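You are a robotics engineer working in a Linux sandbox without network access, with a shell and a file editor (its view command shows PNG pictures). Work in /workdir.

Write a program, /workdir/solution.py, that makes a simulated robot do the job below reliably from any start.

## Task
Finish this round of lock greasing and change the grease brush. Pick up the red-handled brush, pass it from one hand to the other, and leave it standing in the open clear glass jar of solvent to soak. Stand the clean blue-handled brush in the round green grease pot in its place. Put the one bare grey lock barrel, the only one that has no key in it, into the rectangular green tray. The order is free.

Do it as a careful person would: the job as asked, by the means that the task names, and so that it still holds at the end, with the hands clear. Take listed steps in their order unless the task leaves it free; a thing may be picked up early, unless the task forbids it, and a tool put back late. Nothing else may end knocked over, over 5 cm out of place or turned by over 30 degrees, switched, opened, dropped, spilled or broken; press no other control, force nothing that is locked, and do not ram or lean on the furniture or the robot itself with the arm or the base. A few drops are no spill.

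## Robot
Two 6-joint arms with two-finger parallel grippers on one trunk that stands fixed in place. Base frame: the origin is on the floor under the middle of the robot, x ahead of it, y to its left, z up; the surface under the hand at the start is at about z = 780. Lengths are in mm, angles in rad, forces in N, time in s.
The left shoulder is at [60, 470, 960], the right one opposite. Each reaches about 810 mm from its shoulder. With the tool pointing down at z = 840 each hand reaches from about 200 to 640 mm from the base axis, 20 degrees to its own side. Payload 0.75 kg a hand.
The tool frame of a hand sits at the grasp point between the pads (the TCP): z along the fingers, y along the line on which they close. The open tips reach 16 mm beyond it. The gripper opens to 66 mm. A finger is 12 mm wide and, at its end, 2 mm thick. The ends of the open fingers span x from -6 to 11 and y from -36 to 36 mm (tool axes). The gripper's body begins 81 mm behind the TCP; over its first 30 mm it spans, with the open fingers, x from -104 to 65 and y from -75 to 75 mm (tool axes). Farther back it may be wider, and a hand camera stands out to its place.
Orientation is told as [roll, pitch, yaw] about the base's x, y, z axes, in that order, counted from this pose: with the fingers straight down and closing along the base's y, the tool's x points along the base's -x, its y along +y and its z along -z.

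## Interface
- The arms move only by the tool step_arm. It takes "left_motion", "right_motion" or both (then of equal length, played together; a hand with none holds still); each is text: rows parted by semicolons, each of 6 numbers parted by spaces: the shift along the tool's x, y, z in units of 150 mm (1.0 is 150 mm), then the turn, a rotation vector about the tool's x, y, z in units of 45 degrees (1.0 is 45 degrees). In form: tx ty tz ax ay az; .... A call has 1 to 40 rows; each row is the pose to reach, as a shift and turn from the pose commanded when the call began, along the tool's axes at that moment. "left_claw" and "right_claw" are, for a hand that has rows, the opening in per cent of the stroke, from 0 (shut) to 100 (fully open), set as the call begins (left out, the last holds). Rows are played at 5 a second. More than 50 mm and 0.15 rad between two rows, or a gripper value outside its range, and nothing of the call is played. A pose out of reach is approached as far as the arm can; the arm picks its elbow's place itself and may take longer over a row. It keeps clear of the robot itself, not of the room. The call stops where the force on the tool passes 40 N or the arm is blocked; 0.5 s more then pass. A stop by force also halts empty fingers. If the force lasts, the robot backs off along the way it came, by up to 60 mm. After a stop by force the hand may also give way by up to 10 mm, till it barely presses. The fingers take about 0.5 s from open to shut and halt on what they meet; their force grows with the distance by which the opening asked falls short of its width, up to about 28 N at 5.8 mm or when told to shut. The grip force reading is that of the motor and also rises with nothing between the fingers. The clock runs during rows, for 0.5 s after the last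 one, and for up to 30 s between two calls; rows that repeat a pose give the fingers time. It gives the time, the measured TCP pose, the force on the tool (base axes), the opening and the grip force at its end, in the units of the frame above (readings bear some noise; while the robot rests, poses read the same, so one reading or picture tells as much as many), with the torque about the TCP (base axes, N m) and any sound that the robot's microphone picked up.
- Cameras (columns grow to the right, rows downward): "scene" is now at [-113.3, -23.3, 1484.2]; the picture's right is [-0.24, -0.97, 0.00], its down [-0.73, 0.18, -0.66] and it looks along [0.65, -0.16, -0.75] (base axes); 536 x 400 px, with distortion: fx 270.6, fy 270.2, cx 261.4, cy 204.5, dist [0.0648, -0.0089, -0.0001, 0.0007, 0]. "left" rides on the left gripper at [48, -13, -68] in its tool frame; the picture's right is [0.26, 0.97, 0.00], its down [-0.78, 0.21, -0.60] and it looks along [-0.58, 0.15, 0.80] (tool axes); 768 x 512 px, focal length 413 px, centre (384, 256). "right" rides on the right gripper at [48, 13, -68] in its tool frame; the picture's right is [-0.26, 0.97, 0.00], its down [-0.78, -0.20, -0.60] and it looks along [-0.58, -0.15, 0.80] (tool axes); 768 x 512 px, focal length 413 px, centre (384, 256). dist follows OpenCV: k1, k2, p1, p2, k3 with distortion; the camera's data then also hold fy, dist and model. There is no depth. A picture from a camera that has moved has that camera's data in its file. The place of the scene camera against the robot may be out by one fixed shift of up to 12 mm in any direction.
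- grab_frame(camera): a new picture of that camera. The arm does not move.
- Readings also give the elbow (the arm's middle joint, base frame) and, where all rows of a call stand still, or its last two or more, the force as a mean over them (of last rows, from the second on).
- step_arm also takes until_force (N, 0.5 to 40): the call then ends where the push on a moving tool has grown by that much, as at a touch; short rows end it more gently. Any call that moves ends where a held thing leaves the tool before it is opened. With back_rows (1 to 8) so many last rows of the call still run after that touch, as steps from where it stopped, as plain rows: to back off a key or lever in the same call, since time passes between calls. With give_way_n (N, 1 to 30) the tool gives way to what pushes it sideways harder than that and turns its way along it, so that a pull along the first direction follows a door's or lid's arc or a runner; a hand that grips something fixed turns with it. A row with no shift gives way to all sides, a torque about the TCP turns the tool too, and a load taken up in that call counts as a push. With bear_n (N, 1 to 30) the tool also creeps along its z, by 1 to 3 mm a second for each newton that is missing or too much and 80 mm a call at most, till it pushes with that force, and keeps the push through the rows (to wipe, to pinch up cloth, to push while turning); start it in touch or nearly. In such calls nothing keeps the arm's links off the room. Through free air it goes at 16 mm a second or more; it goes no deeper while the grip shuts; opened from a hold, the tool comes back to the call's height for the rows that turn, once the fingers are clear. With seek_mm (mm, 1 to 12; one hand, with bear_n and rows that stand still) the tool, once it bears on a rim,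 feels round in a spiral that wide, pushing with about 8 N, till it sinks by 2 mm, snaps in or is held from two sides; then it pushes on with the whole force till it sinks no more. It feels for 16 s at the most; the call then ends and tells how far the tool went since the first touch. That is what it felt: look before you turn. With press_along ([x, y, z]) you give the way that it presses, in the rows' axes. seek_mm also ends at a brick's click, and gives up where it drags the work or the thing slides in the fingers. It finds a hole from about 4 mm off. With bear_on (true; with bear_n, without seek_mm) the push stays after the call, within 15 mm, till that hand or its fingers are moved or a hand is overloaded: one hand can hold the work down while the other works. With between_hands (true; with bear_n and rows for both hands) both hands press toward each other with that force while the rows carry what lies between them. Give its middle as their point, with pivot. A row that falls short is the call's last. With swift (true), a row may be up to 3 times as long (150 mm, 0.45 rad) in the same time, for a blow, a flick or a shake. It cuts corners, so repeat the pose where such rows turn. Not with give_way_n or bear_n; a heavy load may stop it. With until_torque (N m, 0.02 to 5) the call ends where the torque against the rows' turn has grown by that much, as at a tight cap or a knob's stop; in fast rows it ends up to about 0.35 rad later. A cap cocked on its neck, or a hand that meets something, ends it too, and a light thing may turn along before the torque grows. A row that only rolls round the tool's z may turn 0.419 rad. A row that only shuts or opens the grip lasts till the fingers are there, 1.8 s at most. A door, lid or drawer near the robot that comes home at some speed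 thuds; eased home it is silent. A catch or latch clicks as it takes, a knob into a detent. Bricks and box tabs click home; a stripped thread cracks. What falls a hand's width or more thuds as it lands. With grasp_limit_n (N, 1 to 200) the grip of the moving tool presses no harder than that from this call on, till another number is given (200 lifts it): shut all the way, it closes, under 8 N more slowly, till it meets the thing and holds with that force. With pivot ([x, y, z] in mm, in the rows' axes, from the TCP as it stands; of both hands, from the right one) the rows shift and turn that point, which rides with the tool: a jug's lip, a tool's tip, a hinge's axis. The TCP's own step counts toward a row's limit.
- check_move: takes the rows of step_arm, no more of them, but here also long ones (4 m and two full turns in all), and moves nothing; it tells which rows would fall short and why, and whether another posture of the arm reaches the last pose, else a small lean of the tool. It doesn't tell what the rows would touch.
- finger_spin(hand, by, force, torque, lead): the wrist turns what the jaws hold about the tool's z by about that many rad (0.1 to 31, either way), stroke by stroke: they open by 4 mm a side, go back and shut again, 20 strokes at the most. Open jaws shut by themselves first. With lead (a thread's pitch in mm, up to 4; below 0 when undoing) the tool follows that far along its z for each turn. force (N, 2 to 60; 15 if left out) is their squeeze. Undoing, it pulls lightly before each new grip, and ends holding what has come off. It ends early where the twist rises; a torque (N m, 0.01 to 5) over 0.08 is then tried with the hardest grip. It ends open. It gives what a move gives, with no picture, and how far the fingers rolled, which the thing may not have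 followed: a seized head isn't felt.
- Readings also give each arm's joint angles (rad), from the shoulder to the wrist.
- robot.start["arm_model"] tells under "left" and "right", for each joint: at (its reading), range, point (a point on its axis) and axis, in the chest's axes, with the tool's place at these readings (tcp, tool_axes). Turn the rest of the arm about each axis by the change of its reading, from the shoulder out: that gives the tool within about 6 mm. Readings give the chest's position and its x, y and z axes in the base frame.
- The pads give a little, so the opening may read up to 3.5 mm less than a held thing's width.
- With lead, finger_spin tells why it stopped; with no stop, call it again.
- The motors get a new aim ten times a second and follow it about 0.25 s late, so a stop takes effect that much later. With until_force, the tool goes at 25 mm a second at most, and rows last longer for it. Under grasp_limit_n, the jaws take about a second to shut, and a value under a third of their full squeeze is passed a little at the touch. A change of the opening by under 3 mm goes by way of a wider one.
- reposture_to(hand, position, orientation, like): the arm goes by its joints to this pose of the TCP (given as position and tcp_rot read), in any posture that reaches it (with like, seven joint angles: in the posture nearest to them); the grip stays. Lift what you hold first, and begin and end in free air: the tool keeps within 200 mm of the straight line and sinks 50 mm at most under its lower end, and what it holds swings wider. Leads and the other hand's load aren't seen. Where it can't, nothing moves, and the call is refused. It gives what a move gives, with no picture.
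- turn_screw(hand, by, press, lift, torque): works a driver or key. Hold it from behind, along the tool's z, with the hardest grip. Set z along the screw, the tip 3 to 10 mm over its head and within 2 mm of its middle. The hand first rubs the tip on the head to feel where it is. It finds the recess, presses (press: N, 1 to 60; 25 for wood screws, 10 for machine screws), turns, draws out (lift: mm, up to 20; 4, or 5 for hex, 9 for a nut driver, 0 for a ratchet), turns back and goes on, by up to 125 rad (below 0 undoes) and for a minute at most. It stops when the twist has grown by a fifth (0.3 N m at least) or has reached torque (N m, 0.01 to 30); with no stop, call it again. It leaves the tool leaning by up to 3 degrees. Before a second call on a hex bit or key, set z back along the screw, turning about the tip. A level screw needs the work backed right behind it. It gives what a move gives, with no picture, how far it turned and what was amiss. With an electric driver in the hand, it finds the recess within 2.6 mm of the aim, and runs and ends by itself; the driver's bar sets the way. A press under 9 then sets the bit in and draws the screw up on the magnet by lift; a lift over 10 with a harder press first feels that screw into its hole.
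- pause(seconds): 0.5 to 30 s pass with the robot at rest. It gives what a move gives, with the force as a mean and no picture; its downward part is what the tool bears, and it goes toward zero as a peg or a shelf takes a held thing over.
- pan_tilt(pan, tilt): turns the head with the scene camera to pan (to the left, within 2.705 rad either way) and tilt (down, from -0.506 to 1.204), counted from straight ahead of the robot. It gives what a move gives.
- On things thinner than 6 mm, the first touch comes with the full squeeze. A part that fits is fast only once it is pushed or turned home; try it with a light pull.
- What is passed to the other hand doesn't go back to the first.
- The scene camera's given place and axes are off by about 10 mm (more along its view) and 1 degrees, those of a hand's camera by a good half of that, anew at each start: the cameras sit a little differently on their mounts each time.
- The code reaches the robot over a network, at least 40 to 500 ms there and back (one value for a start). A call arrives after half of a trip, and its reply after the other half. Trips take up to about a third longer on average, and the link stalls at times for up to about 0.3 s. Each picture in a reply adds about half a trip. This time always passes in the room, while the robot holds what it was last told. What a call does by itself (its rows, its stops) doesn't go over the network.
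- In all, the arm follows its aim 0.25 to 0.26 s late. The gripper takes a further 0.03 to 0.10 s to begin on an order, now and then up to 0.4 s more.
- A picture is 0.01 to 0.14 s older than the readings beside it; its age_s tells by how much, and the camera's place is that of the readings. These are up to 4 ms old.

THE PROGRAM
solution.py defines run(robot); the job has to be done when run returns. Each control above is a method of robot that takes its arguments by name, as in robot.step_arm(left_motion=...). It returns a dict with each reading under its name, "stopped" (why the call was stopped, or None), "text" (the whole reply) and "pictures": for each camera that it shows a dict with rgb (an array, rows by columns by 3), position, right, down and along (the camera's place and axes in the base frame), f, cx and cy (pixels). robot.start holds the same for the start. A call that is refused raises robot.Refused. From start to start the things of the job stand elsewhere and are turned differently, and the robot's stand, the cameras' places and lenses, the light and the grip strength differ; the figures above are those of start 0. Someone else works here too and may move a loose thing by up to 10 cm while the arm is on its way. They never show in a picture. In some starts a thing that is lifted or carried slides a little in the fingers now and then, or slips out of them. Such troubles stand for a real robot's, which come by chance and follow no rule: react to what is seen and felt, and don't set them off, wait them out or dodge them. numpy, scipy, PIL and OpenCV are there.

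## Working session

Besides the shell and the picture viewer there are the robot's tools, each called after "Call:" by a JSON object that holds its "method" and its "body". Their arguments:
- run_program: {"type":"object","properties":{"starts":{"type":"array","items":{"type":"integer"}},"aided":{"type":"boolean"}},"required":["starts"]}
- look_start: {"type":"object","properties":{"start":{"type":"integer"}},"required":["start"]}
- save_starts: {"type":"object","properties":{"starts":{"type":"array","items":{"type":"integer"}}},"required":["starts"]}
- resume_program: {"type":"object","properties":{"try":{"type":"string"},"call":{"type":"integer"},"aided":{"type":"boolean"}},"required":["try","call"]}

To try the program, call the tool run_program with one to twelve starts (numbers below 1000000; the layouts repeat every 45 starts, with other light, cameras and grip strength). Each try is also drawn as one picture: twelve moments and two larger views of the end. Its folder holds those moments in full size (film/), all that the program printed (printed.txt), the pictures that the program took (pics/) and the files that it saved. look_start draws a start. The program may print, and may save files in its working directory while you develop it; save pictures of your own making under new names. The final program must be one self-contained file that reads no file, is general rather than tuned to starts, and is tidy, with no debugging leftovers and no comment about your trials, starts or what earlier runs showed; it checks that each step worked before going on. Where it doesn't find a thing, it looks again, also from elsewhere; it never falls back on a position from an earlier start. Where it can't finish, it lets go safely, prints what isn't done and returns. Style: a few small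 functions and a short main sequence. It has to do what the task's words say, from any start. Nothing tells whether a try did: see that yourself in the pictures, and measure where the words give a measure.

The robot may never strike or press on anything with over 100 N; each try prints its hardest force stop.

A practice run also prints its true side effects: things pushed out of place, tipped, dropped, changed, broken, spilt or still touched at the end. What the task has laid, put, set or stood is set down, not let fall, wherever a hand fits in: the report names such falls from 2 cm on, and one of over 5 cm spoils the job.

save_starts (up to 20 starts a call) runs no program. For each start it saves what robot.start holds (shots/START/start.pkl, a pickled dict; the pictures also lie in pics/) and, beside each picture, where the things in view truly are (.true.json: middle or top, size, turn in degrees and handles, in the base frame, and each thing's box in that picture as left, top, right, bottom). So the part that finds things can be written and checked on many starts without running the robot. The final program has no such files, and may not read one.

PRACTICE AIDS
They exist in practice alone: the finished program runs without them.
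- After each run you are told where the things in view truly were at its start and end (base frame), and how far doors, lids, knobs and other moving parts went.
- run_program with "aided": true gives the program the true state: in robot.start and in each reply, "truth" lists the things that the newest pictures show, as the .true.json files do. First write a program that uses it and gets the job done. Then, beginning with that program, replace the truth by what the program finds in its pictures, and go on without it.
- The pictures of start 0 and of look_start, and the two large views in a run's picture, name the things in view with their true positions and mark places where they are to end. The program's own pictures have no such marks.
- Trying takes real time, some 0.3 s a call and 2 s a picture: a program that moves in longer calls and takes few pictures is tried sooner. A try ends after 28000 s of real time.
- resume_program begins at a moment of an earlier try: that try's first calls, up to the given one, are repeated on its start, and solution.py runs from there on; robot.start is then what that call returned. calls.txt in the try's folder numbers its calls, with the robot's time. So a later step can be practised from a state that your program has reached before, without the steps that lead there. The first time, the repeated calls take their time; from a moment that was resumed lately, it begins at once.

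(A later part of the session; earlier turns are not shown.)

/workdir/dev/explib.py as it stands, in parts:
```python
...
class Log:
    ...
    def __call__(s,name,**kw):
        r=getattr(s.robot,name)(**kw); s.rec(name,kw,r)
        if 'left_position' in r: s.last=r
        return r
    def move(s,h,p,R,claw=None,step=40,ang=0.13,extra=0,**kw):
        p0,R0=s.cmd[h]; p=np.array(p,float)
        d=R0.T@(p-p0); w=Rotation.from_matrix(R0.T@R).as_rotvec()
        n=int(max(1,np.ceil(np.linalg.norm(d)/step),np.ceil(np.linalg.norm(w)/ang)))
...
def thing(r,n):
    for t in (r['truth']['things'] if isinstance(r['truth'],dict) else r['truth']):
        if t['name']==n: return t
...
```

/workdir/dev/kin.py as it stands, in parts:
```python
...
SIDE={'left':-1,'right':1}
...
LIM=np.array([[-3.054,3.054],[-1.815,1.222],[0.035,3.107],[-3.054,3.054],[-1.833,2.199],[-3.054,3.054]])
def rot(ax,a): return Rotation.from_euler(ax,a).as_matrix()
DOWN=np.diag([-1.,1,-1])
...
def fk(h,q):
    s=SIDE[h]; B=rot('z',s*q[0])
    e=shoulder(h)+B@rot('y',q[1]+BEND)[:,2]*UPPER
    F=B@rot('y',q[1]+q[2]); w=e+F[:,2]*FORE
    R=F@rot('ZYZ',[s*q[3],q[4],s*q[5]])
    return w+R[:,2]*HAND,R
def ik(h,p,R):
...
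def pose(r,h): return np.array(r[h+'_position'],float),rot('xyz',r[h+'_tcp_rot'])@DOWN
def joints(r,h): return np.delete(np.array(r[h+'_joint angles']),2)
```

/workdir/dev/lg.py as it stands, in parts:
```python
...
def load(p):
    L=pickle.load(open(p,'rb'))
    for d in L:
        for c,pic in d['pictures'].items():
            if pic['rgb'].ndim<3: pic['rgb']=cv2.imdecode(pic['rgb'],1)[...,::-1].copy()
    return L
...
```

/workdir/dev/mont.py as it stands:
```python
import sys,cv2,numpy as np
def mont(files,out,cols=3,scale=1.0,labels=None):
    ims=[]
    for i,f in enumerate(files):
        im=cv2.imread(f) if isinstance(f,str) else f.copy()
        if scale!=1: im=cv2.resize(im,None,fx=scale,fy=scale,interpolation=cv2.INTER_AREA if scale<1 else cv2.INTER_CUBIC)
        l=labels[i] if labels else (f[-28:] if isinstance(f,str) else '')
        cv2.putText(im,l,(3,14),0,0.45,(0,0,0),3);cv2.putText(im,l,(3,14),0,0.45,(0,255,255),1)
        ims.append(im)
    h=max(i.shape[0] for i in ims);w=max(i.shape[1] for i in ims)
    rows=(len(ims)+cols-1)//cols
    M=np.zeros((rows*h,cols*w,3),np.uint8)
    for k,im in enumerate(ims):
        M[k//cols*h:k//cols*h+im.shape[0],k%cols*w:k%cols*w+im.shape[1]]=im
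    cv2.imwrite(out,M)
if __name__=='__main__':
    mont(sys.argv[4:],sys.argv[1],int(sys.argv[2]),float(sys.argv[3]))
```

View /workdir/pics/m1.png

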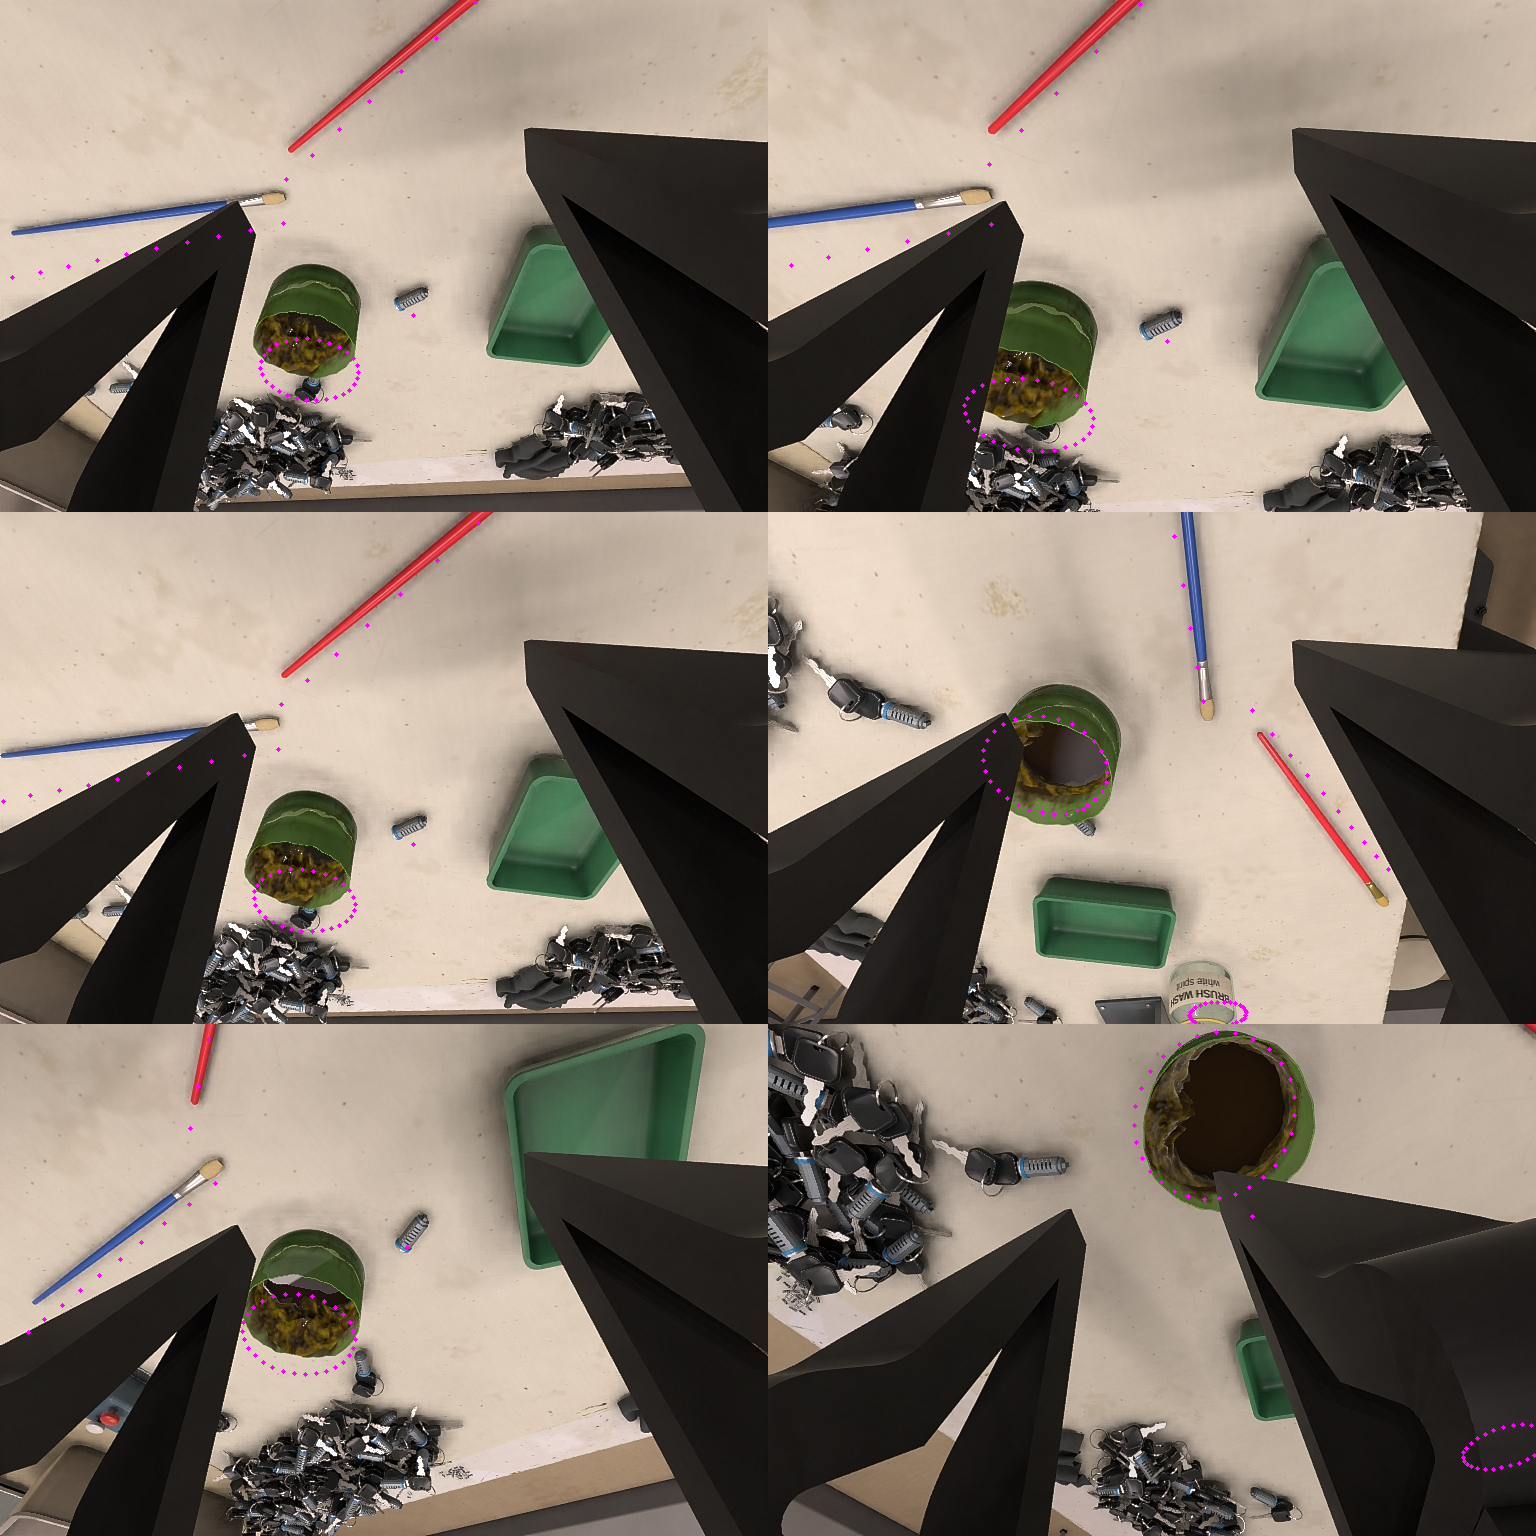

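```bash
cd /workdir; cat >> dev/explib.py <<'E'
def jmove(s,h,p,R,claw=None,**kw):
    p0,R0=s.cmd[h]; p=np.array(p,float)
    q0=ik(h,p0,R0)[0]; q1=ik(h,p,R)[0]
    assert (q1>LIM[:,0]).all() and (q1<LIM[:,1]).all(),q1
    n=int(max(2,np.linalg.norm(p-p0)/35,abs(q1-q0).sum()/0.16))+1
    P=[(p0+(p-p0)*t,fk(h,q0+(q1-q0)*t)[1]) for t in np.linspace(0,1,n+1)[1:]]
    for i in range(0,n,20):
        p0,R0=s.cmd[h]
        rows=[np.r_[R0.T@(a-p0)/150,Rotation.from_matrix(R0.T@b).as_rotvec()/(np.pi/4)] for a,b in P[i:i+20]]
        a={h+'_motion':';'.join(' '.join('%.5f'%x for x in r) for r in rows)}
        if claw is not None: a[h+'_claw']=claw
        s.cmd[h]=P[i:i+20][-1]
        r=s('step_arm',**a,**kw)
    pm,Rm=pose(r,h)
    print(len(s.log)-1,h,'J t',r['time_s'],'to',p.round(),'err',(pm-p).round(1),np.degrees(Rotation.from_matrix(Rm@R.T).as_rotvec()).round(1),'F',r[h+'_ft_force'],'w',r[h+'_width'],r[h+'_grasp_force'],'q',joints(r,h).round(2),r['stopped'])
    return r
Log.jmove=jmove
def show(L,cam,*names):
    r=L('grab_frame',camera=cam)
    for n in names:
        t=thing(r,n); print('    ',len(L.log)-1,n,t and (t['centre'],t['yaw'],t['tilt'],t['foot_top_z']))
    return r
def frame(x,z):
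    z=np.array(z,float);z/=np.linalg.norm(z);x=np.array(x,float);x-=z*(x@z);x/=np.linalg.norm(x)
    return np.c_[x,np.cross(z,x),z]
def hd(deg): return rot('z',np.radians(deg))[:,0]
UP=np.array([0,0,1.])
E
cat > dev/e2.py <<'E'
def main(L):
    S=L.last
    L.move('left',[250,330,1080],DOWN)
    b=thing(S,'clean brush'); u=hd(b['yaw']); g=np.array(b['centre'])-u*20; R=frame(-u,-UP)
    L.move('right',[g[0],g[1],900],R,claw=60); show(L,'right')
    L.move('right',[g[0],g[1],830],R); show(L,'right')
    for z in range(810,778,-4):
        r=L.move('right',[g[0],g[1],z],R,extra=2); print('      z',r['right_position'],r['right_torque'])
    show(L,'right','clean brush')
    L.move('right',[g[0],g[1],z],R,claw=0,extra=2); show(L,'right','clean brush')
    L.move('right',[g[0],g[1],850],R,step=15); show(L,'right','clean brush')
    L.move('right',[g[0],g[1],1000],R); show(L,'right','clean brush')
    P=np.array(thing(S,'grease pot')['centre'])
    R=frame(UP,hd(-20))
    p=P-R[:,2]*12; p[2]=848+150+30
    L.jmove('right',p-R[:,2]*120,R); show(L,'right','clean brush');show(L,'scene')
    L.move('right',p-R[:,2]*60,R); show(L,'right','clean brush')
    L.move('right',p,R); show(L,'right','clean brush');show(L,'scene')
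    L.jmove('left',[420,30,1020],frame(-hd(-65),hd(-65)*0.6-UP*0.8)); show(L,'left','clean brush')
E
cat dev/kin.py dev/explib.py dev/e2.py > solution.py
```

```text
(no output)
```

Call:
{"method": "run_program", "body": {"starts": [0], "aided": true}}

```text
start 0: the program ran to its end; ended at 43 s after 32 calls; force stops 1, the hardest at 52 N; side effects: none; picture: runs/005_start0/film.png
truly, at the start (base frame, mm): grease brush middle [341.0, -83.0, 784.0], turned 117.0 degrees; wash jar middle [495.0, 148.0, 821.0], turned 1.0 degrees; clean brush middle [432.0, -348.0, 784.0], turned 88.0 degrees; grease pot middle [550.0, -228.0, 814.0], turned 119.0 degrees; lock barrel middle [566.0, -136.0, 786.0], turned 112.0 degrees; parts tray middle [579.0, -3.0, 797.0], turned 161.0 degrees; sample key middle [610.0, 240.0, 855.0], turned 90.0 degrees; test lock middle [610.0, 246.0, 832.0], turned to 0.0 degrees (shut 0.0, open 90.0)
truly, at the end (base frame, mm): grease brush middle [341.0, -83.0, 784.0], turned 117.0 degrees; wash jar middle [495.0, 148.0, 821.0], turned 1.0 degrees; clean brush middle [429.0, -348.0, 784.0], turned 97.0 degrees; grease pot middle [550.0, -228.0, 814.0], turned 119.0 degrees; lock barrel middle [566.0, -136.0, 786.0], turned 112.0 degrees; parts tray middle [579.0, -3.0, 797.0], turned 161.0 degrees; sample key middle [610.0, 240.0, 855.0], turned 90.0 degrees; lock set middle [695.0, -286.0, 789.0], turned 150.0 degrees; key pair middle [744.0, -348.0, 809.0], turned 79.0 degrees; lock set middle [754.0, -328.0, 799.0], turned 4.0 degrees; key pair middle [774.0, -344.0, 803.0], turned 29.0 degrees; lock set middle [737.0, -386.0, 794.0], turned -80.0 degrees; lock set middle [763.0, -332.0, 788.0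], turned 97.0 degrees; key pair middle [778.0, -298.0, 792.0], turned -164.0 degrees; zero key middle [554.0, -514.0, 830.0], slid to -0.0 (shut 0.0, open 6.0); lock set middle [750.0, -401.0, 812.0], turned -51.0 degrees
truly, parts that move: test lock turns from 0 (shut) to 90 (open) degrees: 0 at the start, 0 to 0 on the way, 0 at the end; zero key slides from 0 (shut) to 6 (open) mm: -0 at the start, -0 to -0 on the way, -0 at the end
  794.] err [2.9 2.9 6.9] [ 0.6 -0.5  0. ] F [2.6, 0.5, 6.5] w 39.9 0.0 q [ 0.27  0.41  1.94  0.01  0.78 -1.27] None []
      z [434.2, -365.1, 800.9] [-0.2, 0.39, 0.09]
11 right t 15.9 to [ 431. -368.  790.] err [3.1 3.  7. ] [ 0.6 -0.5  0. ] F [1.4, -0.4, 8.0] w 39.8 0.1 q [ 0.27  0.42  1.95  0.01  0.77 -1.27] None []
      z [434.4, -365.0, 797.0] [-0.12, 0.5, -0.01]
12 right t 17.3 to [ 431. -368.  786.] err [ 3.6  3.  10.9] [ 0.7 -0.6  0. ] F [-4.8, -3.6, 16.6] w 40.8 1.4 q [ 0.27  0.42  1.95  0.01  0.76 -1.27] None []
      z [434.9, -365.0, 796.9] [-0.09, 0.85, 0.0]
13 right t 18.7 to [ 431. -368.  782.] err [ 4.   3.1 14.9] [ 0.7 -0.8  0. ] F [-9.0, -3.6, 25.6] w 41.5 3.6 q [ 0.27  0.42  1.95  0.01  0.76 -1.28] None []
      z [435.3, -364.9, 796.9] [-0.13, 1.13, 0.05]
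     14 clean brush ([432.0, -348.0, 784.0], 88.0, 0, [780.0, 788.0])
15 right t 20.2 to [ 431. -368.  782.] err [ 2.8  4.4 14.9] [-1.  -0.8  3.4] F [-1.9, -1.2, 9.0] w 35.8 0.0 q [ 0.29  0.42  1.94 -0.03  0.77 -1.29] stopped in row 1 (right hand): the force on the tool passed its limit at 52 N (the readings are from after the stop); the commanded pose is now the measured one []
     16 clean brush ([429.0, -348.0, 784.0], 97.0, 0, [780.0, 788.0])
17 right t 22.5 to [ 431. -368.  850.] err [-4.7  1.3  3.6] [-0.1  1.9  0.7] F [0.4, -0.9, -10.0] w 36.8 0.1 q [ 0.27  0.3   1.9   0.01  0.98 -1.28] None []
     18 clean brush ([429.0, -348.0, 784.0], 97.0, 0, [780.0, 788.0])
19 right t 24.5 to [ 431. -368. 1000.] err [0.6 1.9 2.5] [-0.   1.8  0.7] F [2.1, 0.5, -7.3] w 36.8 0.0 q [ 0.27  0.12  1.61  0.01  1.44 -1.28] None []
     20 clean brush ([429.0, -348.0, 784.0], 97.0, 0, [780.0, 788.0])
22 right J t 31.2 to [ 426. -183. 1028.] err [-1.7  0.9 14.8] [ 0.  -0.  -0.1] F [3.4, 6.8, 1.5] w 36.8 0.0 q [ 1.11  0.35  1.87 -1.64  1.48 -0.93] None
     23 clean brush ([429.0, -348.0, 784.0], 97.0, 0, [780.0, 788.0])
25 right t 33.4 to [ 482. -203. 1028.] err [-4.4  1.  15.6] [ 0.3 -0.   0.2] F [-8.5, -10.2, 1.8] w 36.8 0.0 q [ 0.97  0.36  1.83 -1.72  1.36 -0.93] None []
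     26 clean brush None
27 right t 35.0 to [ 539. -224. 1028.] err [-5.3 -1.  16.2] [ 0.5 -0.   0.2] F [-10.9, -10.5, 1.9] w 36.8 0.1 q [ 0.83  0.41  1.75 -1.8   1.24 -0.94] None []
     28 clean brush None
31 left J t 42.2 to [ 420.   30. 1020.] err [ 0.6  5.  -5.1] [0.5 0.5 0.1] F [-10.9, 12.1, -2.5] w 66.1 0.1 q [ 0.81  0.34  1.39  0.26  0.83 -0.44] None
     32 clean brush ([429.0, -348.0, 784.0], 97.0, 0, [780.0, 788.0])
```

```bash
cd /workdir; head -16 runs/005_start0/printed.txt; cd dev; python3 -c "
from lg import *
L=load('../runs/005_start0/log.pkl')
ims=[list(L[i]['pictures'].values())[0]['rgb'][...,::-1] for i in (5,14,16,23,28,32)]
mont(ims,'../pics/m1.png',2)
"
```

```text
1 left t 2.1 to [ 250.  330. 1080.] err [ 2.  -3.1 -1.5] [-0.4  0.  -0.1] F [9.8, -8.4, 4.8] w 66.1 0.0 q [ 0.64 -0.4   1.91  0.01  1.63  0.63] None []
2 right t 5.3 to [ 431. -368.  900.] err [-0.3  1.4  7.2] [ 0.4 -0.2 -0.2] F [-0.8, -0.6, 5.6] w 39.9 0.1 q [ 0.27  0.2   1.84  0.01  1.1  -1.27] None []
4 right t 7.0 to [ 431. -368.  830.] err [3.2 2.2 6.8] [ 0.6 -0.5 -0.1] F [2.6, 0.3, 5.4] w 39.9 0.1 q [ 0.27  0.33  1.92  0.01  0.88 -1.27] None []
6 right t 8.9 to [ 431. -368.  810.] err [4.4 2.7 5.3] [ 0.6 -0.5 -0.1] F [1.7, 0.3, 6.2] w 39.9 0.1 q [ 0.27  0.38  1.93  0.01  0.82 -1.27] None []
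      z [435.7, -365.3, 815.3] [-0.22, 0.41, 0.04]
7 right t 10.3 to [ 431. -368.  806.] err [4.1 2.7 5.6] [ 0.6 -0.5 -0.1] F [2.3, 1.2, 6.5] w 39.9 0.1 q [ 0.27  0.38  1.94  0.01  0.81 -1.27] None []
      z [435.4, -365.3, 811.6] [-0.23, 0.4, 0.09]
8 right t 11.7 to [ 431. -368.  802.] err [3.1 2.5 6.1] [ 0.6 -0.5 -0.1] F [1.0, 1.0, 6.4] w 39.9 0.0 q [ 0.27  0.39  1.94  0.01  0.8  -1.27] None []
      z [434.4, -365.5, 808.1] [-0.2, 0.41, 0.08]
9 right t 13.1 to [ 431. -368.  798.] err [2.6 2.9 6.8] [ 0.6 -0.5  0. ] F [2.7, -0.7, 6.1] w 39.9 0.0 q [ 0.27  0.4   1.94  0.01  0.79 -1.27] None []
      z [433.9, -365.1, 804.8] [-0.21, 0.4, 0.11]
10 right t 14.5 to [ 431. -368.  794.] err [2.9 2.9 6.9] [ 0.6 -0.5  0. ] F [2.6, 0.5, 6.5] w 39.9 0.0 q [ 0.27  0.41  1.94  0.01  0.78 -1.27] None []
      z [434.2, -365.1, 800.9] [-0.2, 0.39, 0.09]
11 right t 15.9 to [ 431. -368.  790.] err [3.1 3.  7. ] [ 0.6 -0.5  0. ] F [1.4, -0.4, 8.0] w 39.8 0.1 q [ 0.27  0.42  1.95  0.01  0.77 -1.27] None []
      z [434.4, -365.0, 797.0] [-0.12, 0.5, -0.01]
12 right t 17.3 to [ 431. -368.  786.] err [ 3.6  3.  10.9] [ 0.7 -0.6  0. ] F [-4.8, -3.6, 16.6] w 40.8 1.4 q [ 0.27  0.42  1.95  0.01  0.76 -1.27] None []
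```

View /workdir/pics/m1.png

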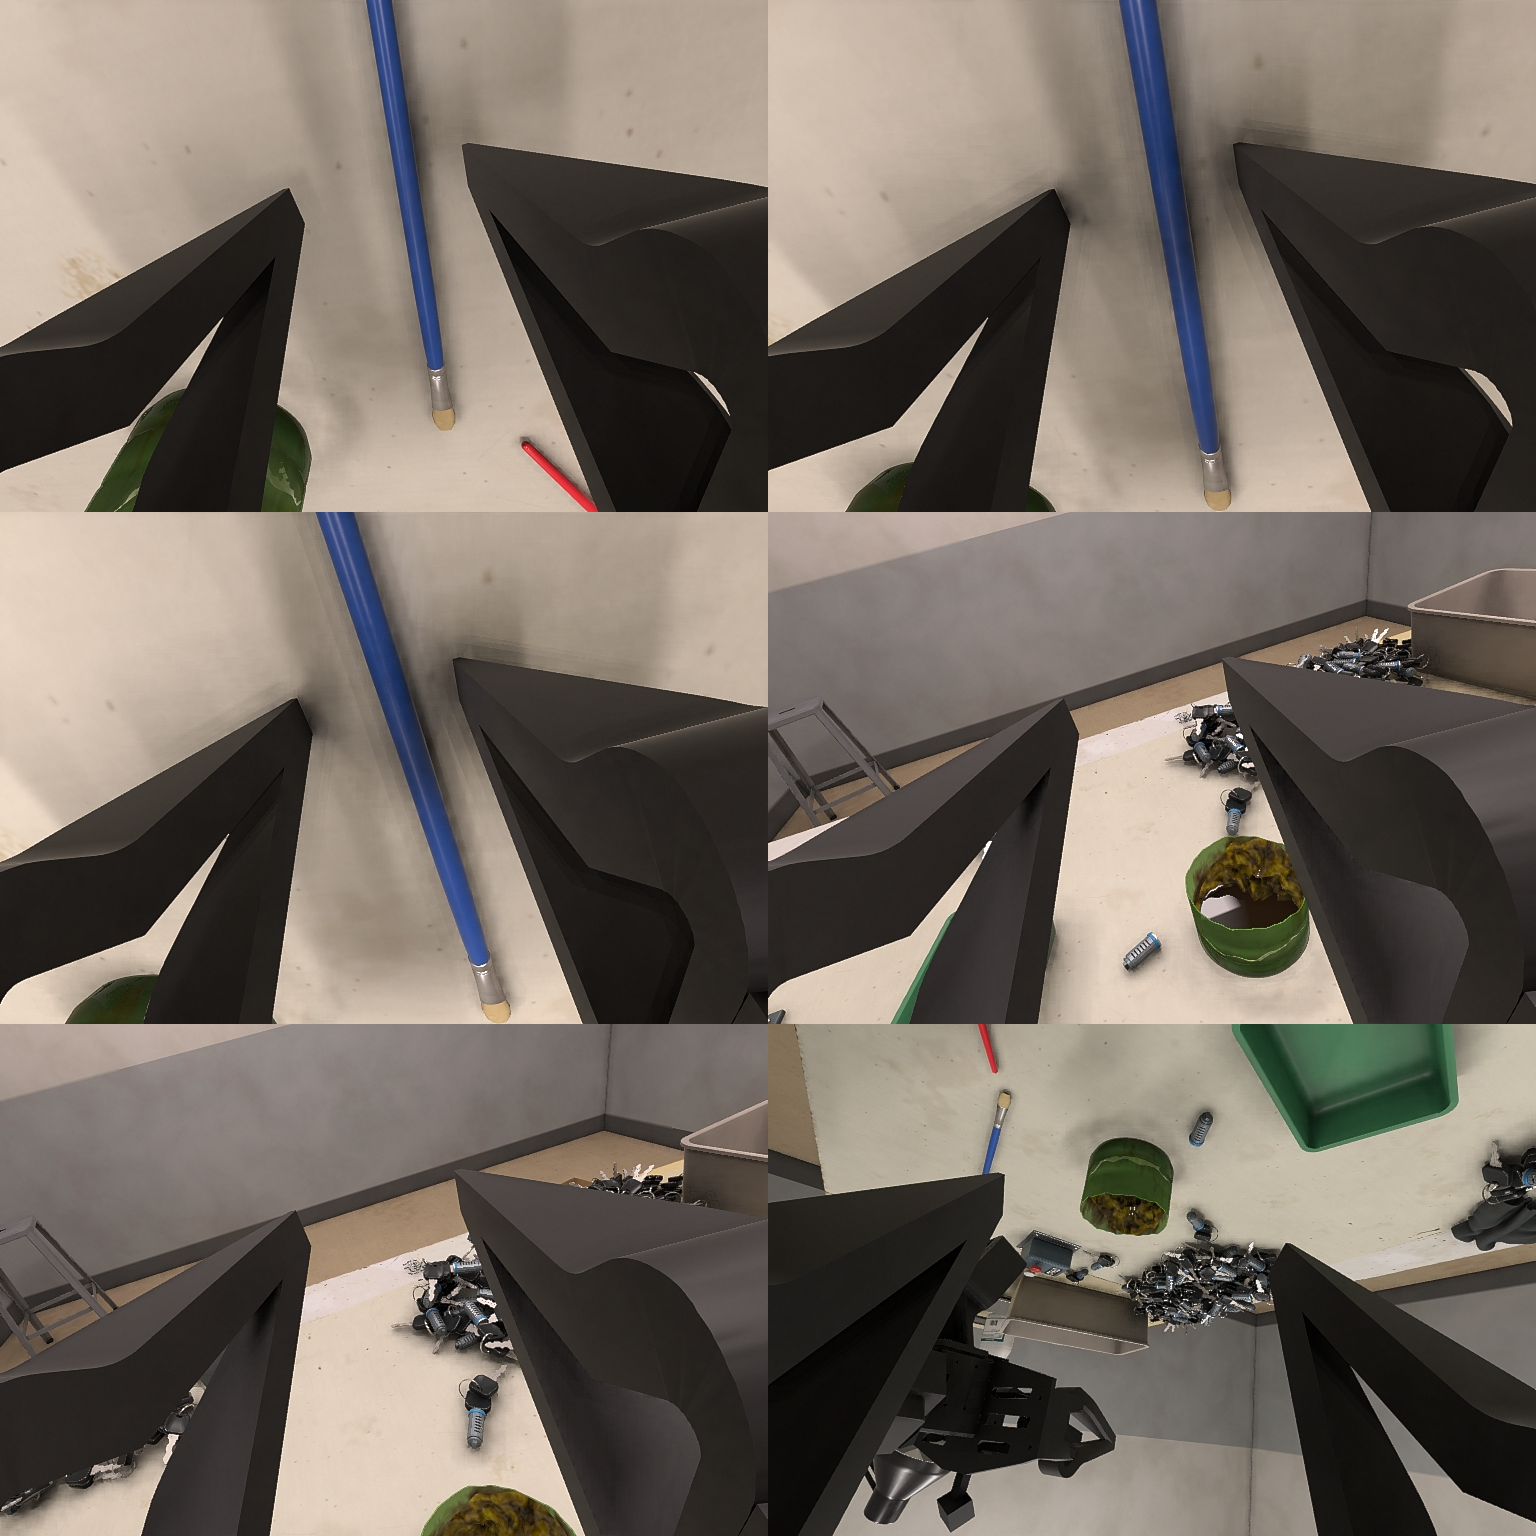

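```bash
cd /workdir; python3 - <<'E'
s=open('dev/explib.py').read()
s=s.replace("""        if 'left_position' in r: s.last=r
""","""        if 'left_position' in r: s.last=r
        if r.get('stopped'):
            for h in SIDE:
                if h+'_motion' in kw: s.cmd[h]=pose(r,h)
""")
open('dev/explib.py','w').write(s)
E
cat > dev/e2.py <<'E'
def pick(L,h,name,off):
    b=thing(L.log[0],name); u=hd(b['yaw']); g=np.array(b['centre'])-u*off; R=frame(u,-UP)
    L.jmove(h,[g[0],g[1],900],R,claw=50)
    L.move(h,[g[0],g[1],815],R)
    r=L.move(h,[g[0],g[1],770],R,step=2,until_force=6); print(r['text'].split('\n')[-1],r[h+'_position'])
    p,R=L.cmd[h]
    L.move(h,p+UP*1,R,extra=1)
    L.move(h,p+UP*1,R,claw=0,extra=2); show(L,h,name)
    L.move(h,p+UP*50,R,step=15); show(L,h,name)
    L.move(h,[g[0],g[1],1020],R)
def main(L):
    S=L.last
    L.move('left',[250,330,1080],DOWN)
    pick(L,'right','clean brush',20)
    P=np.array(thing(S,'grease pot')['centre'])
    R=frame(-UP,hd(-20))
    p=P-R[:,2]*12; p[2]=848+150+30
    L.jmove('right',p,R); show(L,'right','clean brush');show(L,'scene','clean brush')
    L.jmove('left',[420,80,960],frame(UP,hd(-65))); show(L,'left','clean brush')
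    for z in (970,950,940,935,930,925,920,915):
        p[2]=z; L.move('right',p,R,step=10); show(L,'left','clean brush')
    L.move('right',p,R,claw=30,extra=5); show(L,'left','clean brush')
    L.move('right',p,R,claw=100,extra=5); show(L,'left','clean brush')
    L.move('right',p-R[:,2]*60,R,step=10); show(L,'left','clean brush')
    L('pause',seconds=10); show(L,'left','clean brush')
E
cat dev/kin.py dev/explib.py dev/e2.py > solution.py
```

```text
(no output)
```

Call:
{"method": "run_program", "body": {"starts": [0], "aided": true}}

```text
start 0: the program ran to its end; ended at 66 s after 41 calls; force stops 0; side effects: none; picture: runs/006_start0/film.png
truly, at the start (base frame, mm): grease brush middle [341.0, -83.0, 784.0], turned 117.0 degrees; wash jar middle [495.0, 148.0, 821.0], turned 1.0 degrees; clean brush middle [432.0, -348.0, 784.0], turned 88.0 degrees; grease pot middle [550.0, -228.0, 814.0], turned 119.0 degrees; lock barrel middle [566.0, -136.0, 786.0], turned 112.0 degrees; parts tray middle [579.0, -3.0, 797.0], turned 161.0 degrees; sample key middle [610.0, 240.0, 855.0], turned 90.0 degrees; test lock middle [610.0, 246.0, 832.0], turned to 0.0 degrees (shut 0.0, open 90.0)
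truly, at the end (base frame, mm): grease brush middle [341.0, -83.0, 784.0], turned 117.0 degrees; wash jar middle [495.0, 148.0, 821.0], turned 1.0 degrees; clean brush middle [490.0, -217.0, 871.0], turned -11.0 degrees; grease pot middle [551.0, -228.0, 814.0], turned 119.0 degrees; lock barrel middle [566.0, -136.0, 786.0], turned 112.0 degrees; parts tray middle [579.0, -3.0, 797.0], turned 161.0 degrees; lock set middle [695.0, -286.0, 789.0], turned 150.0 degrees; sample key middle [610.0, 240.0, 855.0], turned 90.0 degrees; key pair middle [744.0, -348.0, 809.0], turned 79.0 degrees; lock set middle [754.0, -328.0, 799.0], turned 4.0 degrees; lock set middle [763.0, -332.0, 788.0], turned 97.0 degrees; zero key middle [554.0, -514.0, 830.0], slid to -0.0 (shut 0.0, open 6.0); lock set middle [737.0, -386.0, 794.0], turned -80.0 degrees; key pair middle [774.0, -344.0, 803.0], turned 29.0 degrees; key pair middle [778.0, -298.0, 792.0], turned -164.0 degrees; lock set middle [750.0, -401.0, 812.0], turned -51.0 degrees
truly, parts that move: test lock turns from 0 (shut) to 90 (open) degrees: 0 at the start, 0 to 0 on the way, 0 at the end; zero key slides from 0 (shut) to 6 (open) mm: -0 at the start, -0 to -0 on the way, -0 at the end; spare key turns from -30 (shut) to 150 (open) degrees: -0 at the start, -0 to -0 on the way, -0 at the end
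.3, 5.0] w 5.6 27.7 q [ 0.83  0.56  1.76 -1.84  1.28  2.36] None []
     19 clean brush ([550.0, -209.0, 967.0], -90.0, 91, [836.0, 1097.0])
20 right t 37.6 to [ 539. -224.  950.] err [0.4 0.8 4.5] [-0.1  0.6 -0.1] F [-3.4, -2.6, 4.7] w 5.6 28.0 q [ 0.83  0.61  1.76 -1.86  1.29  2.4 ] None []
     21 clean brush ([551.0, -209.0, 945.0], -95.0, 91, [814.0, 1076.0])
22 right t 39.0 to [ 539. -224.  940.] err [0.2 0.3 2.4] [-0.2  0.7 -0.1] F [-5.1, -6.4, 5.6] w 5.6 28.4 q [ 0.82  0.64  1.76 -1.86  1.3   2.43] None []
     23 clean brush ([551.0, -209.0, 932.0], -97.0, 91, [802.0, 1063.0])
24 right t 40.5 to [ 539. -224.  935.] err [0.4 0.3 3.8] [-0.   0.5  0. ] F [-1.8, -1.2, 6.1] w 5.6 27.7 q [ 0.82  0.65  1.76 -1.87  1.3   2.44] None []
     25 clean brush ([551.0, -209.0, 929.0], -95.0, 91, [798.0, 1060.0])
26 right t 42.0 to [ 539. -224.  930.] err [-0.  -0.2  3.5] [ 0.   0.5 -0.2] F [-0.4, -1.0, 5.5] w 5.6 28.1 q [ 0.82  0.66  1.76 -1.87  1.31  2.46] None []
     27 clean brush ([551.0, -210.0, 924.0], -95.0, 91, [793.0, 1054.0])
28 right t 43.5 to [ 539. -224.  925.] err [-0.2 -0.1  3.9] [ 0.   0.5 -0.1] F [-0.6, -1.1, 4.6] w 5.6 28.2 q [ 0.82  0.67  1.76 -1.87  1.31  2.47] None []
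     29 clean brush ([551.0, -210.0, 918.0], -96.0, 91, [787.0, 1049.0])
30 right t 44.9 to [ 539. -224.  920.] err [-0.4 -0.3  4.3] [-0.1  0.3 -0.1] F [-3.9, -2.9, 7.1] w 5.6 27.9 q [ 0.82  0.68  1.76 -1.88  1.32  2.48] None []
     31 clean brush ([551.0, -210.0, 914.0], -96.0, 91, [784.0, 1045.0])
32 right t 46.4 to [ 539. -224.  915.] err [-0.2  0.1  9.1] [-0.3 -0.2  0. ] F [-6.1, -8.0, 11.2] w 5.6 28.4 q [ 0.82  0.69  1.76 -1.89  1.32  2.48] None []
     33 clean brush ([551.0, -209.0, 914.0], -96.0, 91, [784.0, 1045.0])
34 right t 49.1 to [ 539. -224.  915.] err [-0.5 -0.1  4.2] [-0.2 -0.1  0. ] F [-2.7, -1.3, 5.3] w 19.8 0.1 q [ 0.82  0.7   1.76 -1.89  1.32  2.49] None []
     35 clean brush ([539.0, -199.0, 913.0], -59.0, 97, [783.0, 1043.0])
36 right t 52.0 to [ 539. -224.  915.] err [-0.4 -0.5  3. ] [-0.  -0.1  0. ] F [-1.3, -1.9, 3.7] w 66.0 0.0 q [ 0.82  0.7   1.76 -1.89  1.32  2.5 ] None []
     37 clean brush ([506.0, -177.0, 888.0], -44.0, 125, [781.0, 995.0])
38 right t 54.4 to [ 482. -203.  915.] err [  1.   -0.7 -12.8] [-1.8  1.3  0.1] F [9.4, 10.2, -12.0] w 66.0 0.0 q [ 0.96  0.7   1.84 -1.78  1.41  2.52] None []
     39 clean brush ([490.0, -217.0, 871.0], -11.0, 137, [781.0, 960.0])
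     41 clean brush ([490.0, -217.0, 871.0], -11.0, 137, [781.0, 960.0])
```

```bash
cd /workdir; head -20 runs/006_start0/printed.txt; cd dev; cat > sh.py <<'E'
import sys
from lg import *
L=load(sys.argv[1]+'/log.pkl')
idx=[int(a) for a in sys.argv[4:]] or [i for i,d in enumerate(L) if d['pictures']]
ims=[list(L[i]['pictures'].values())[0]['rgb'][...,::-1] for i in idx]
mont(ims,'/workdir/pics/m1.png',int(sys.argv[2]),float(sys.argv[3]),[str(i)+list(L[i]['pictures'])[0] for i in idx])
E
python3 sh.py ../runs/006_start0 2 1 8 14 17 33 37 41
```

```text
1 left t 2.1 to [ 250.  330. 1080.] err [ 2.  -3.1 -1.5] [-0.4  0.  -0.1] F [9.8, -8.4, 4.8] w 66.1 0.0 q [ 0.64 -0.4   1.91  0.01  1.63  0.63] None []
2 right J t 6.8 to [ 431. -368.  900.] err [1.6 2.1 6.8] [ 0.8 -0.7  0.2] F [-4.1, -1.2, 3.2] w 32.9 0.1 q [0.27 0.2  1.84 0.01 1.09 1.86] None
3 right t 8.2 to [ 431. -368.  815.] err [4.6 2.9 5.2] [ 0.7 -0.3  0.1] F [1.3, 0.1, 6.2] w 32.9 0.0 q [0.27 0.37 1.92 0.01 0.84 1.86] None []
4 right t 11.9 to [ 431. -368.  770.] err [ 1.9  2.4 27. ] [ 0.7 -0.3  0.1] F [0.0, 0.1, -0.7] w 32.9 0.1 q [0.27 0.42 1.95 0.02 0.77 1.86] stopped in row 15 (right hand): the force on the tool changed by as much as was asked; the commanded pose now lies on the row's line, as far along as the tool got []
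stopped in row 15 (right hand): the force on the tool changed by as much as was asked; the commanded pose now lies on the row's line, as far along as the tool got [433.2, -365.6, 797.0]
5 right t 13.1 to [ 433. -366.  798.] err [-2.   0.2 -0.9] [-0.3  0.5 -0.1] F [0.3, -0.2, -1.9] w 33.3 0.1 q [0.27 0.41 1.95 0.01 0.78 1.87] None []
6 right t 14.7 to [ 433. -366.  798.] err [-2.2  0.2 -0.9] [-0.3  0.5 -0.1] F [5.2, 0.9, 0.3] w 5.8 28.0 q [0.27 0.41 1.95 0.01 0.78 1.87] None []
     7 clean brush ([431.0, -349.0, 784.0], 93.0, 0, [780.0, 788.0])
8 right t 16.8 to [ 433. -366.  847.] err [ -6.6  -0.2 -12.6] [-0.6  1.9 -0.2] F [0.6, 0.3, -10.3] w 5.8 28.0 q [0.27 0.33 1.92 0.01 0.91 1.87] None []
     9 clean brush ([426.0, -349.0, 821.0], 93.0, 3, [813.0, 828.0])
10 right t 19.1 to [ 431. -368. 1020.] err [ -0.    2.7 -11.5] [-0.5  1.9 -0.2] F [2.2, 0.4, -8.4] w 5.8 28.1 q [0.27 0.12 1.6  0.01 1.45 1.87] None []
12 right J t 25.1 to [ 539. -224. 1028.] err [-0.8  0.3  3.7] [ 0.2  0.1 -0.8] F [-0.3, 1.8, 4.6] w 5.6 28.3 q [ 0.83  0.45  1.73 -1.79  1.26  2.22] None
     13 clean brush ([550.0, -211.0, 1024.0], -82.0, 92, [893.0, 1154.0])
     14 clean brush ([550.0, -211.0, 1023.0], -84.0, 92, [892.0, 1153.0])
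16 left J t 33.4 to [420.  80. 960.] err [ 0.9 -0.1  1.6] [-0.6 -0.1 -0.4] F [-1.1, 2.2, 4.6] w 66.1 0.1 q [0.64 0.43 2.12 2.57 1.07 0.31] None
     17 clean brush ([550.0, -211.0, 1021.0], -88.0, 91, [890.0, 1151.0])
18 right t 35.9 to [ 539. -224.  970.] err [-0.3  0.8  5.9] [ 0.2  0.4 -0.1] F [1.7, 2.3, 5.0] w 5.6 27.7 q [ 0.83  0.56  1.76 -1.84  1.28  2.36] None []
     19 clean brush ([550.0, -209.0, 967.0], -90.0, 91, [836.0, 1097.0])
20 right t 37.6 to [ 539. -224.  950.] err [0.4 0.8 4.5] [-0.1  0.6 -0.1] F [-3.4, -2.6, 4.7] w 5.6 28.0 q [ 0.83  0.61  1.76 -1.86  1.29  2.4 ] None []
     21 clean brush ([551.0, -209.0, 945.0], -95.0, 91, [814.0, 1076.0])Traceback (most recent call last):
  File "/workdir/dev/sh.py", line 5, in <module>
    ims=[list(L[i]['pictures'].values())[0]['rgb'][...,::-1] for i in idx]
         ~~~~~~~~~~~~~~~~~~~~~~~~~~~~~~~^^^
IndexError: list index out of range
```

View /workdir/pics/m1.png

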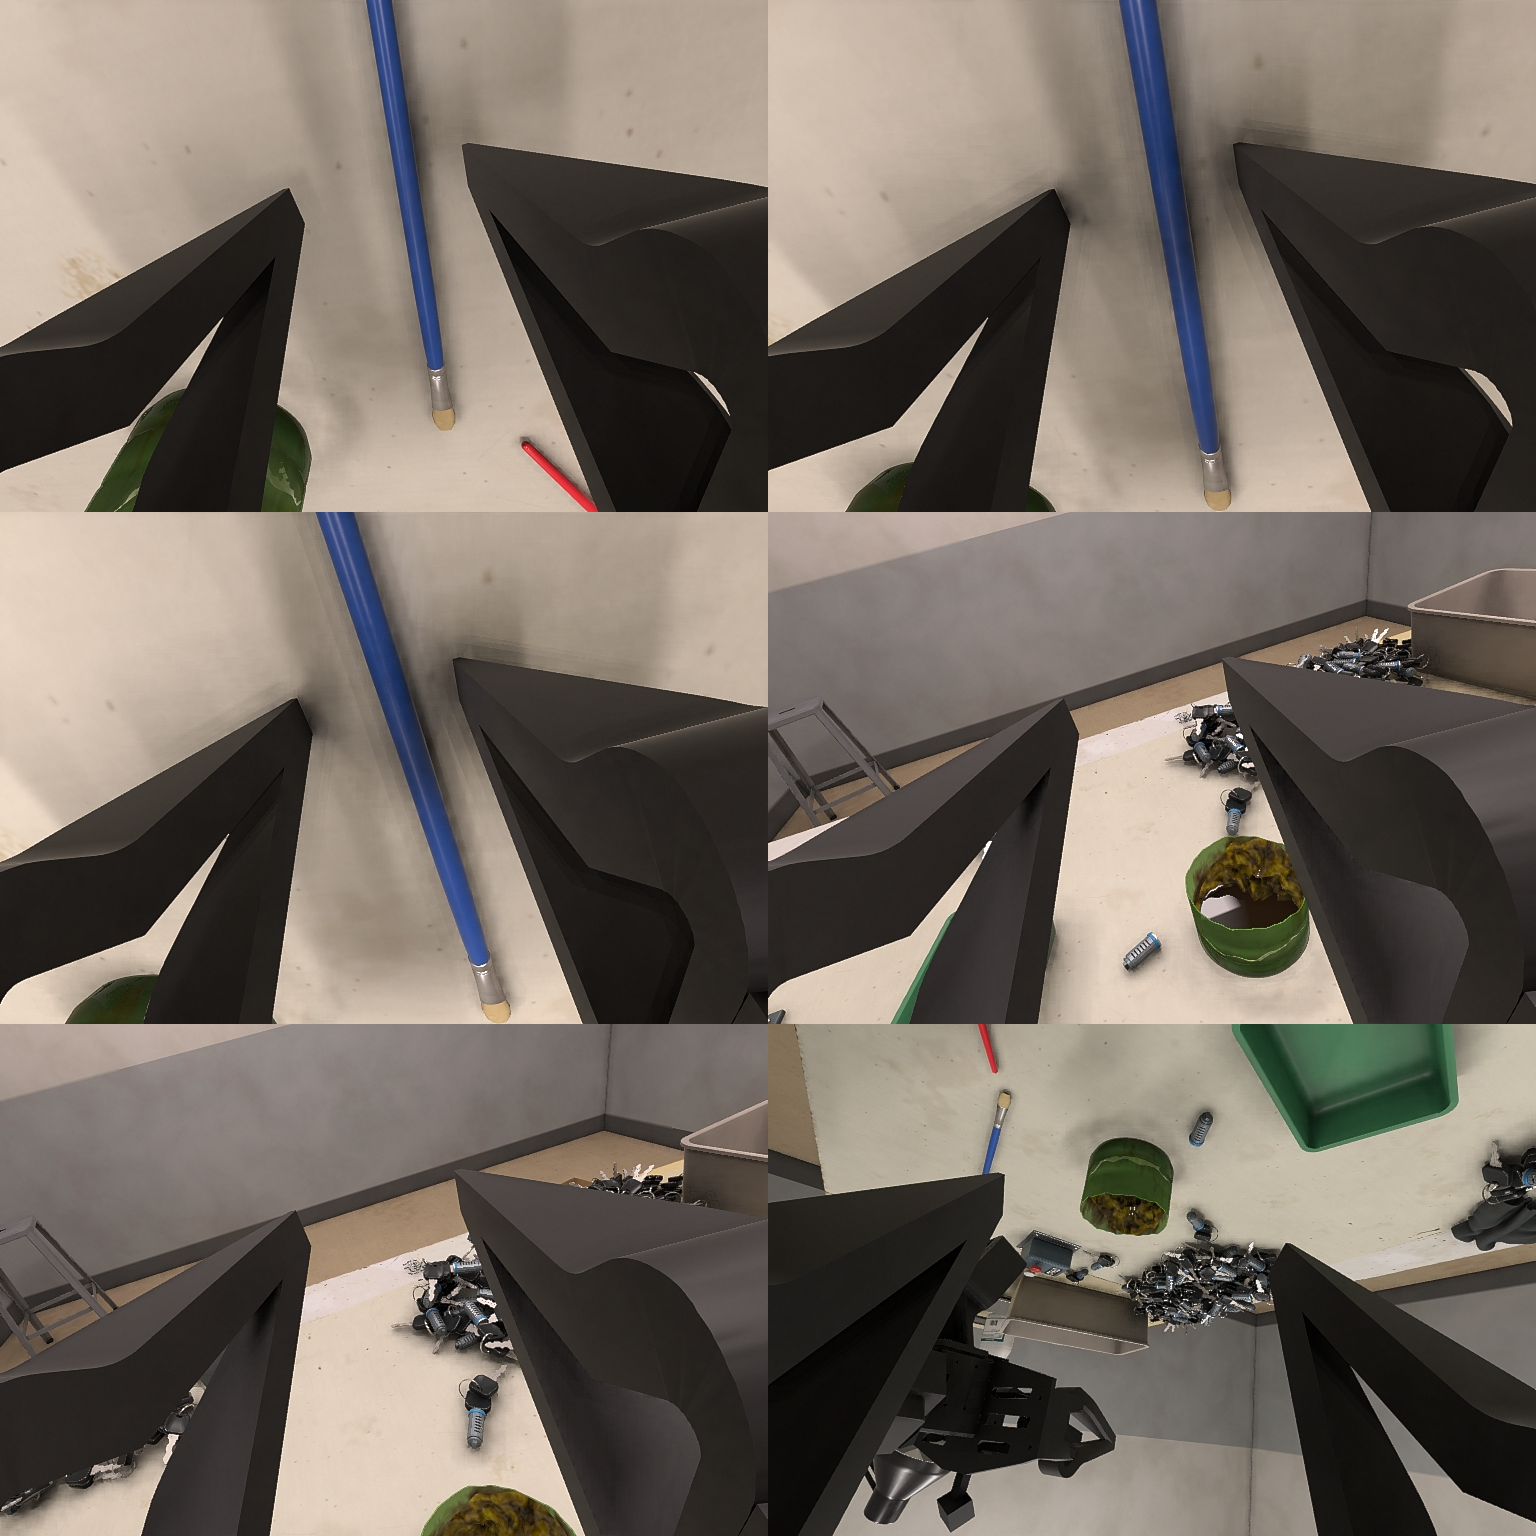

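```bash
cd /workdir/dev; python3 sh.py ../runs/006_start0 2 0.9 9 14 17 33 37 41
```

```text
(no output)
```

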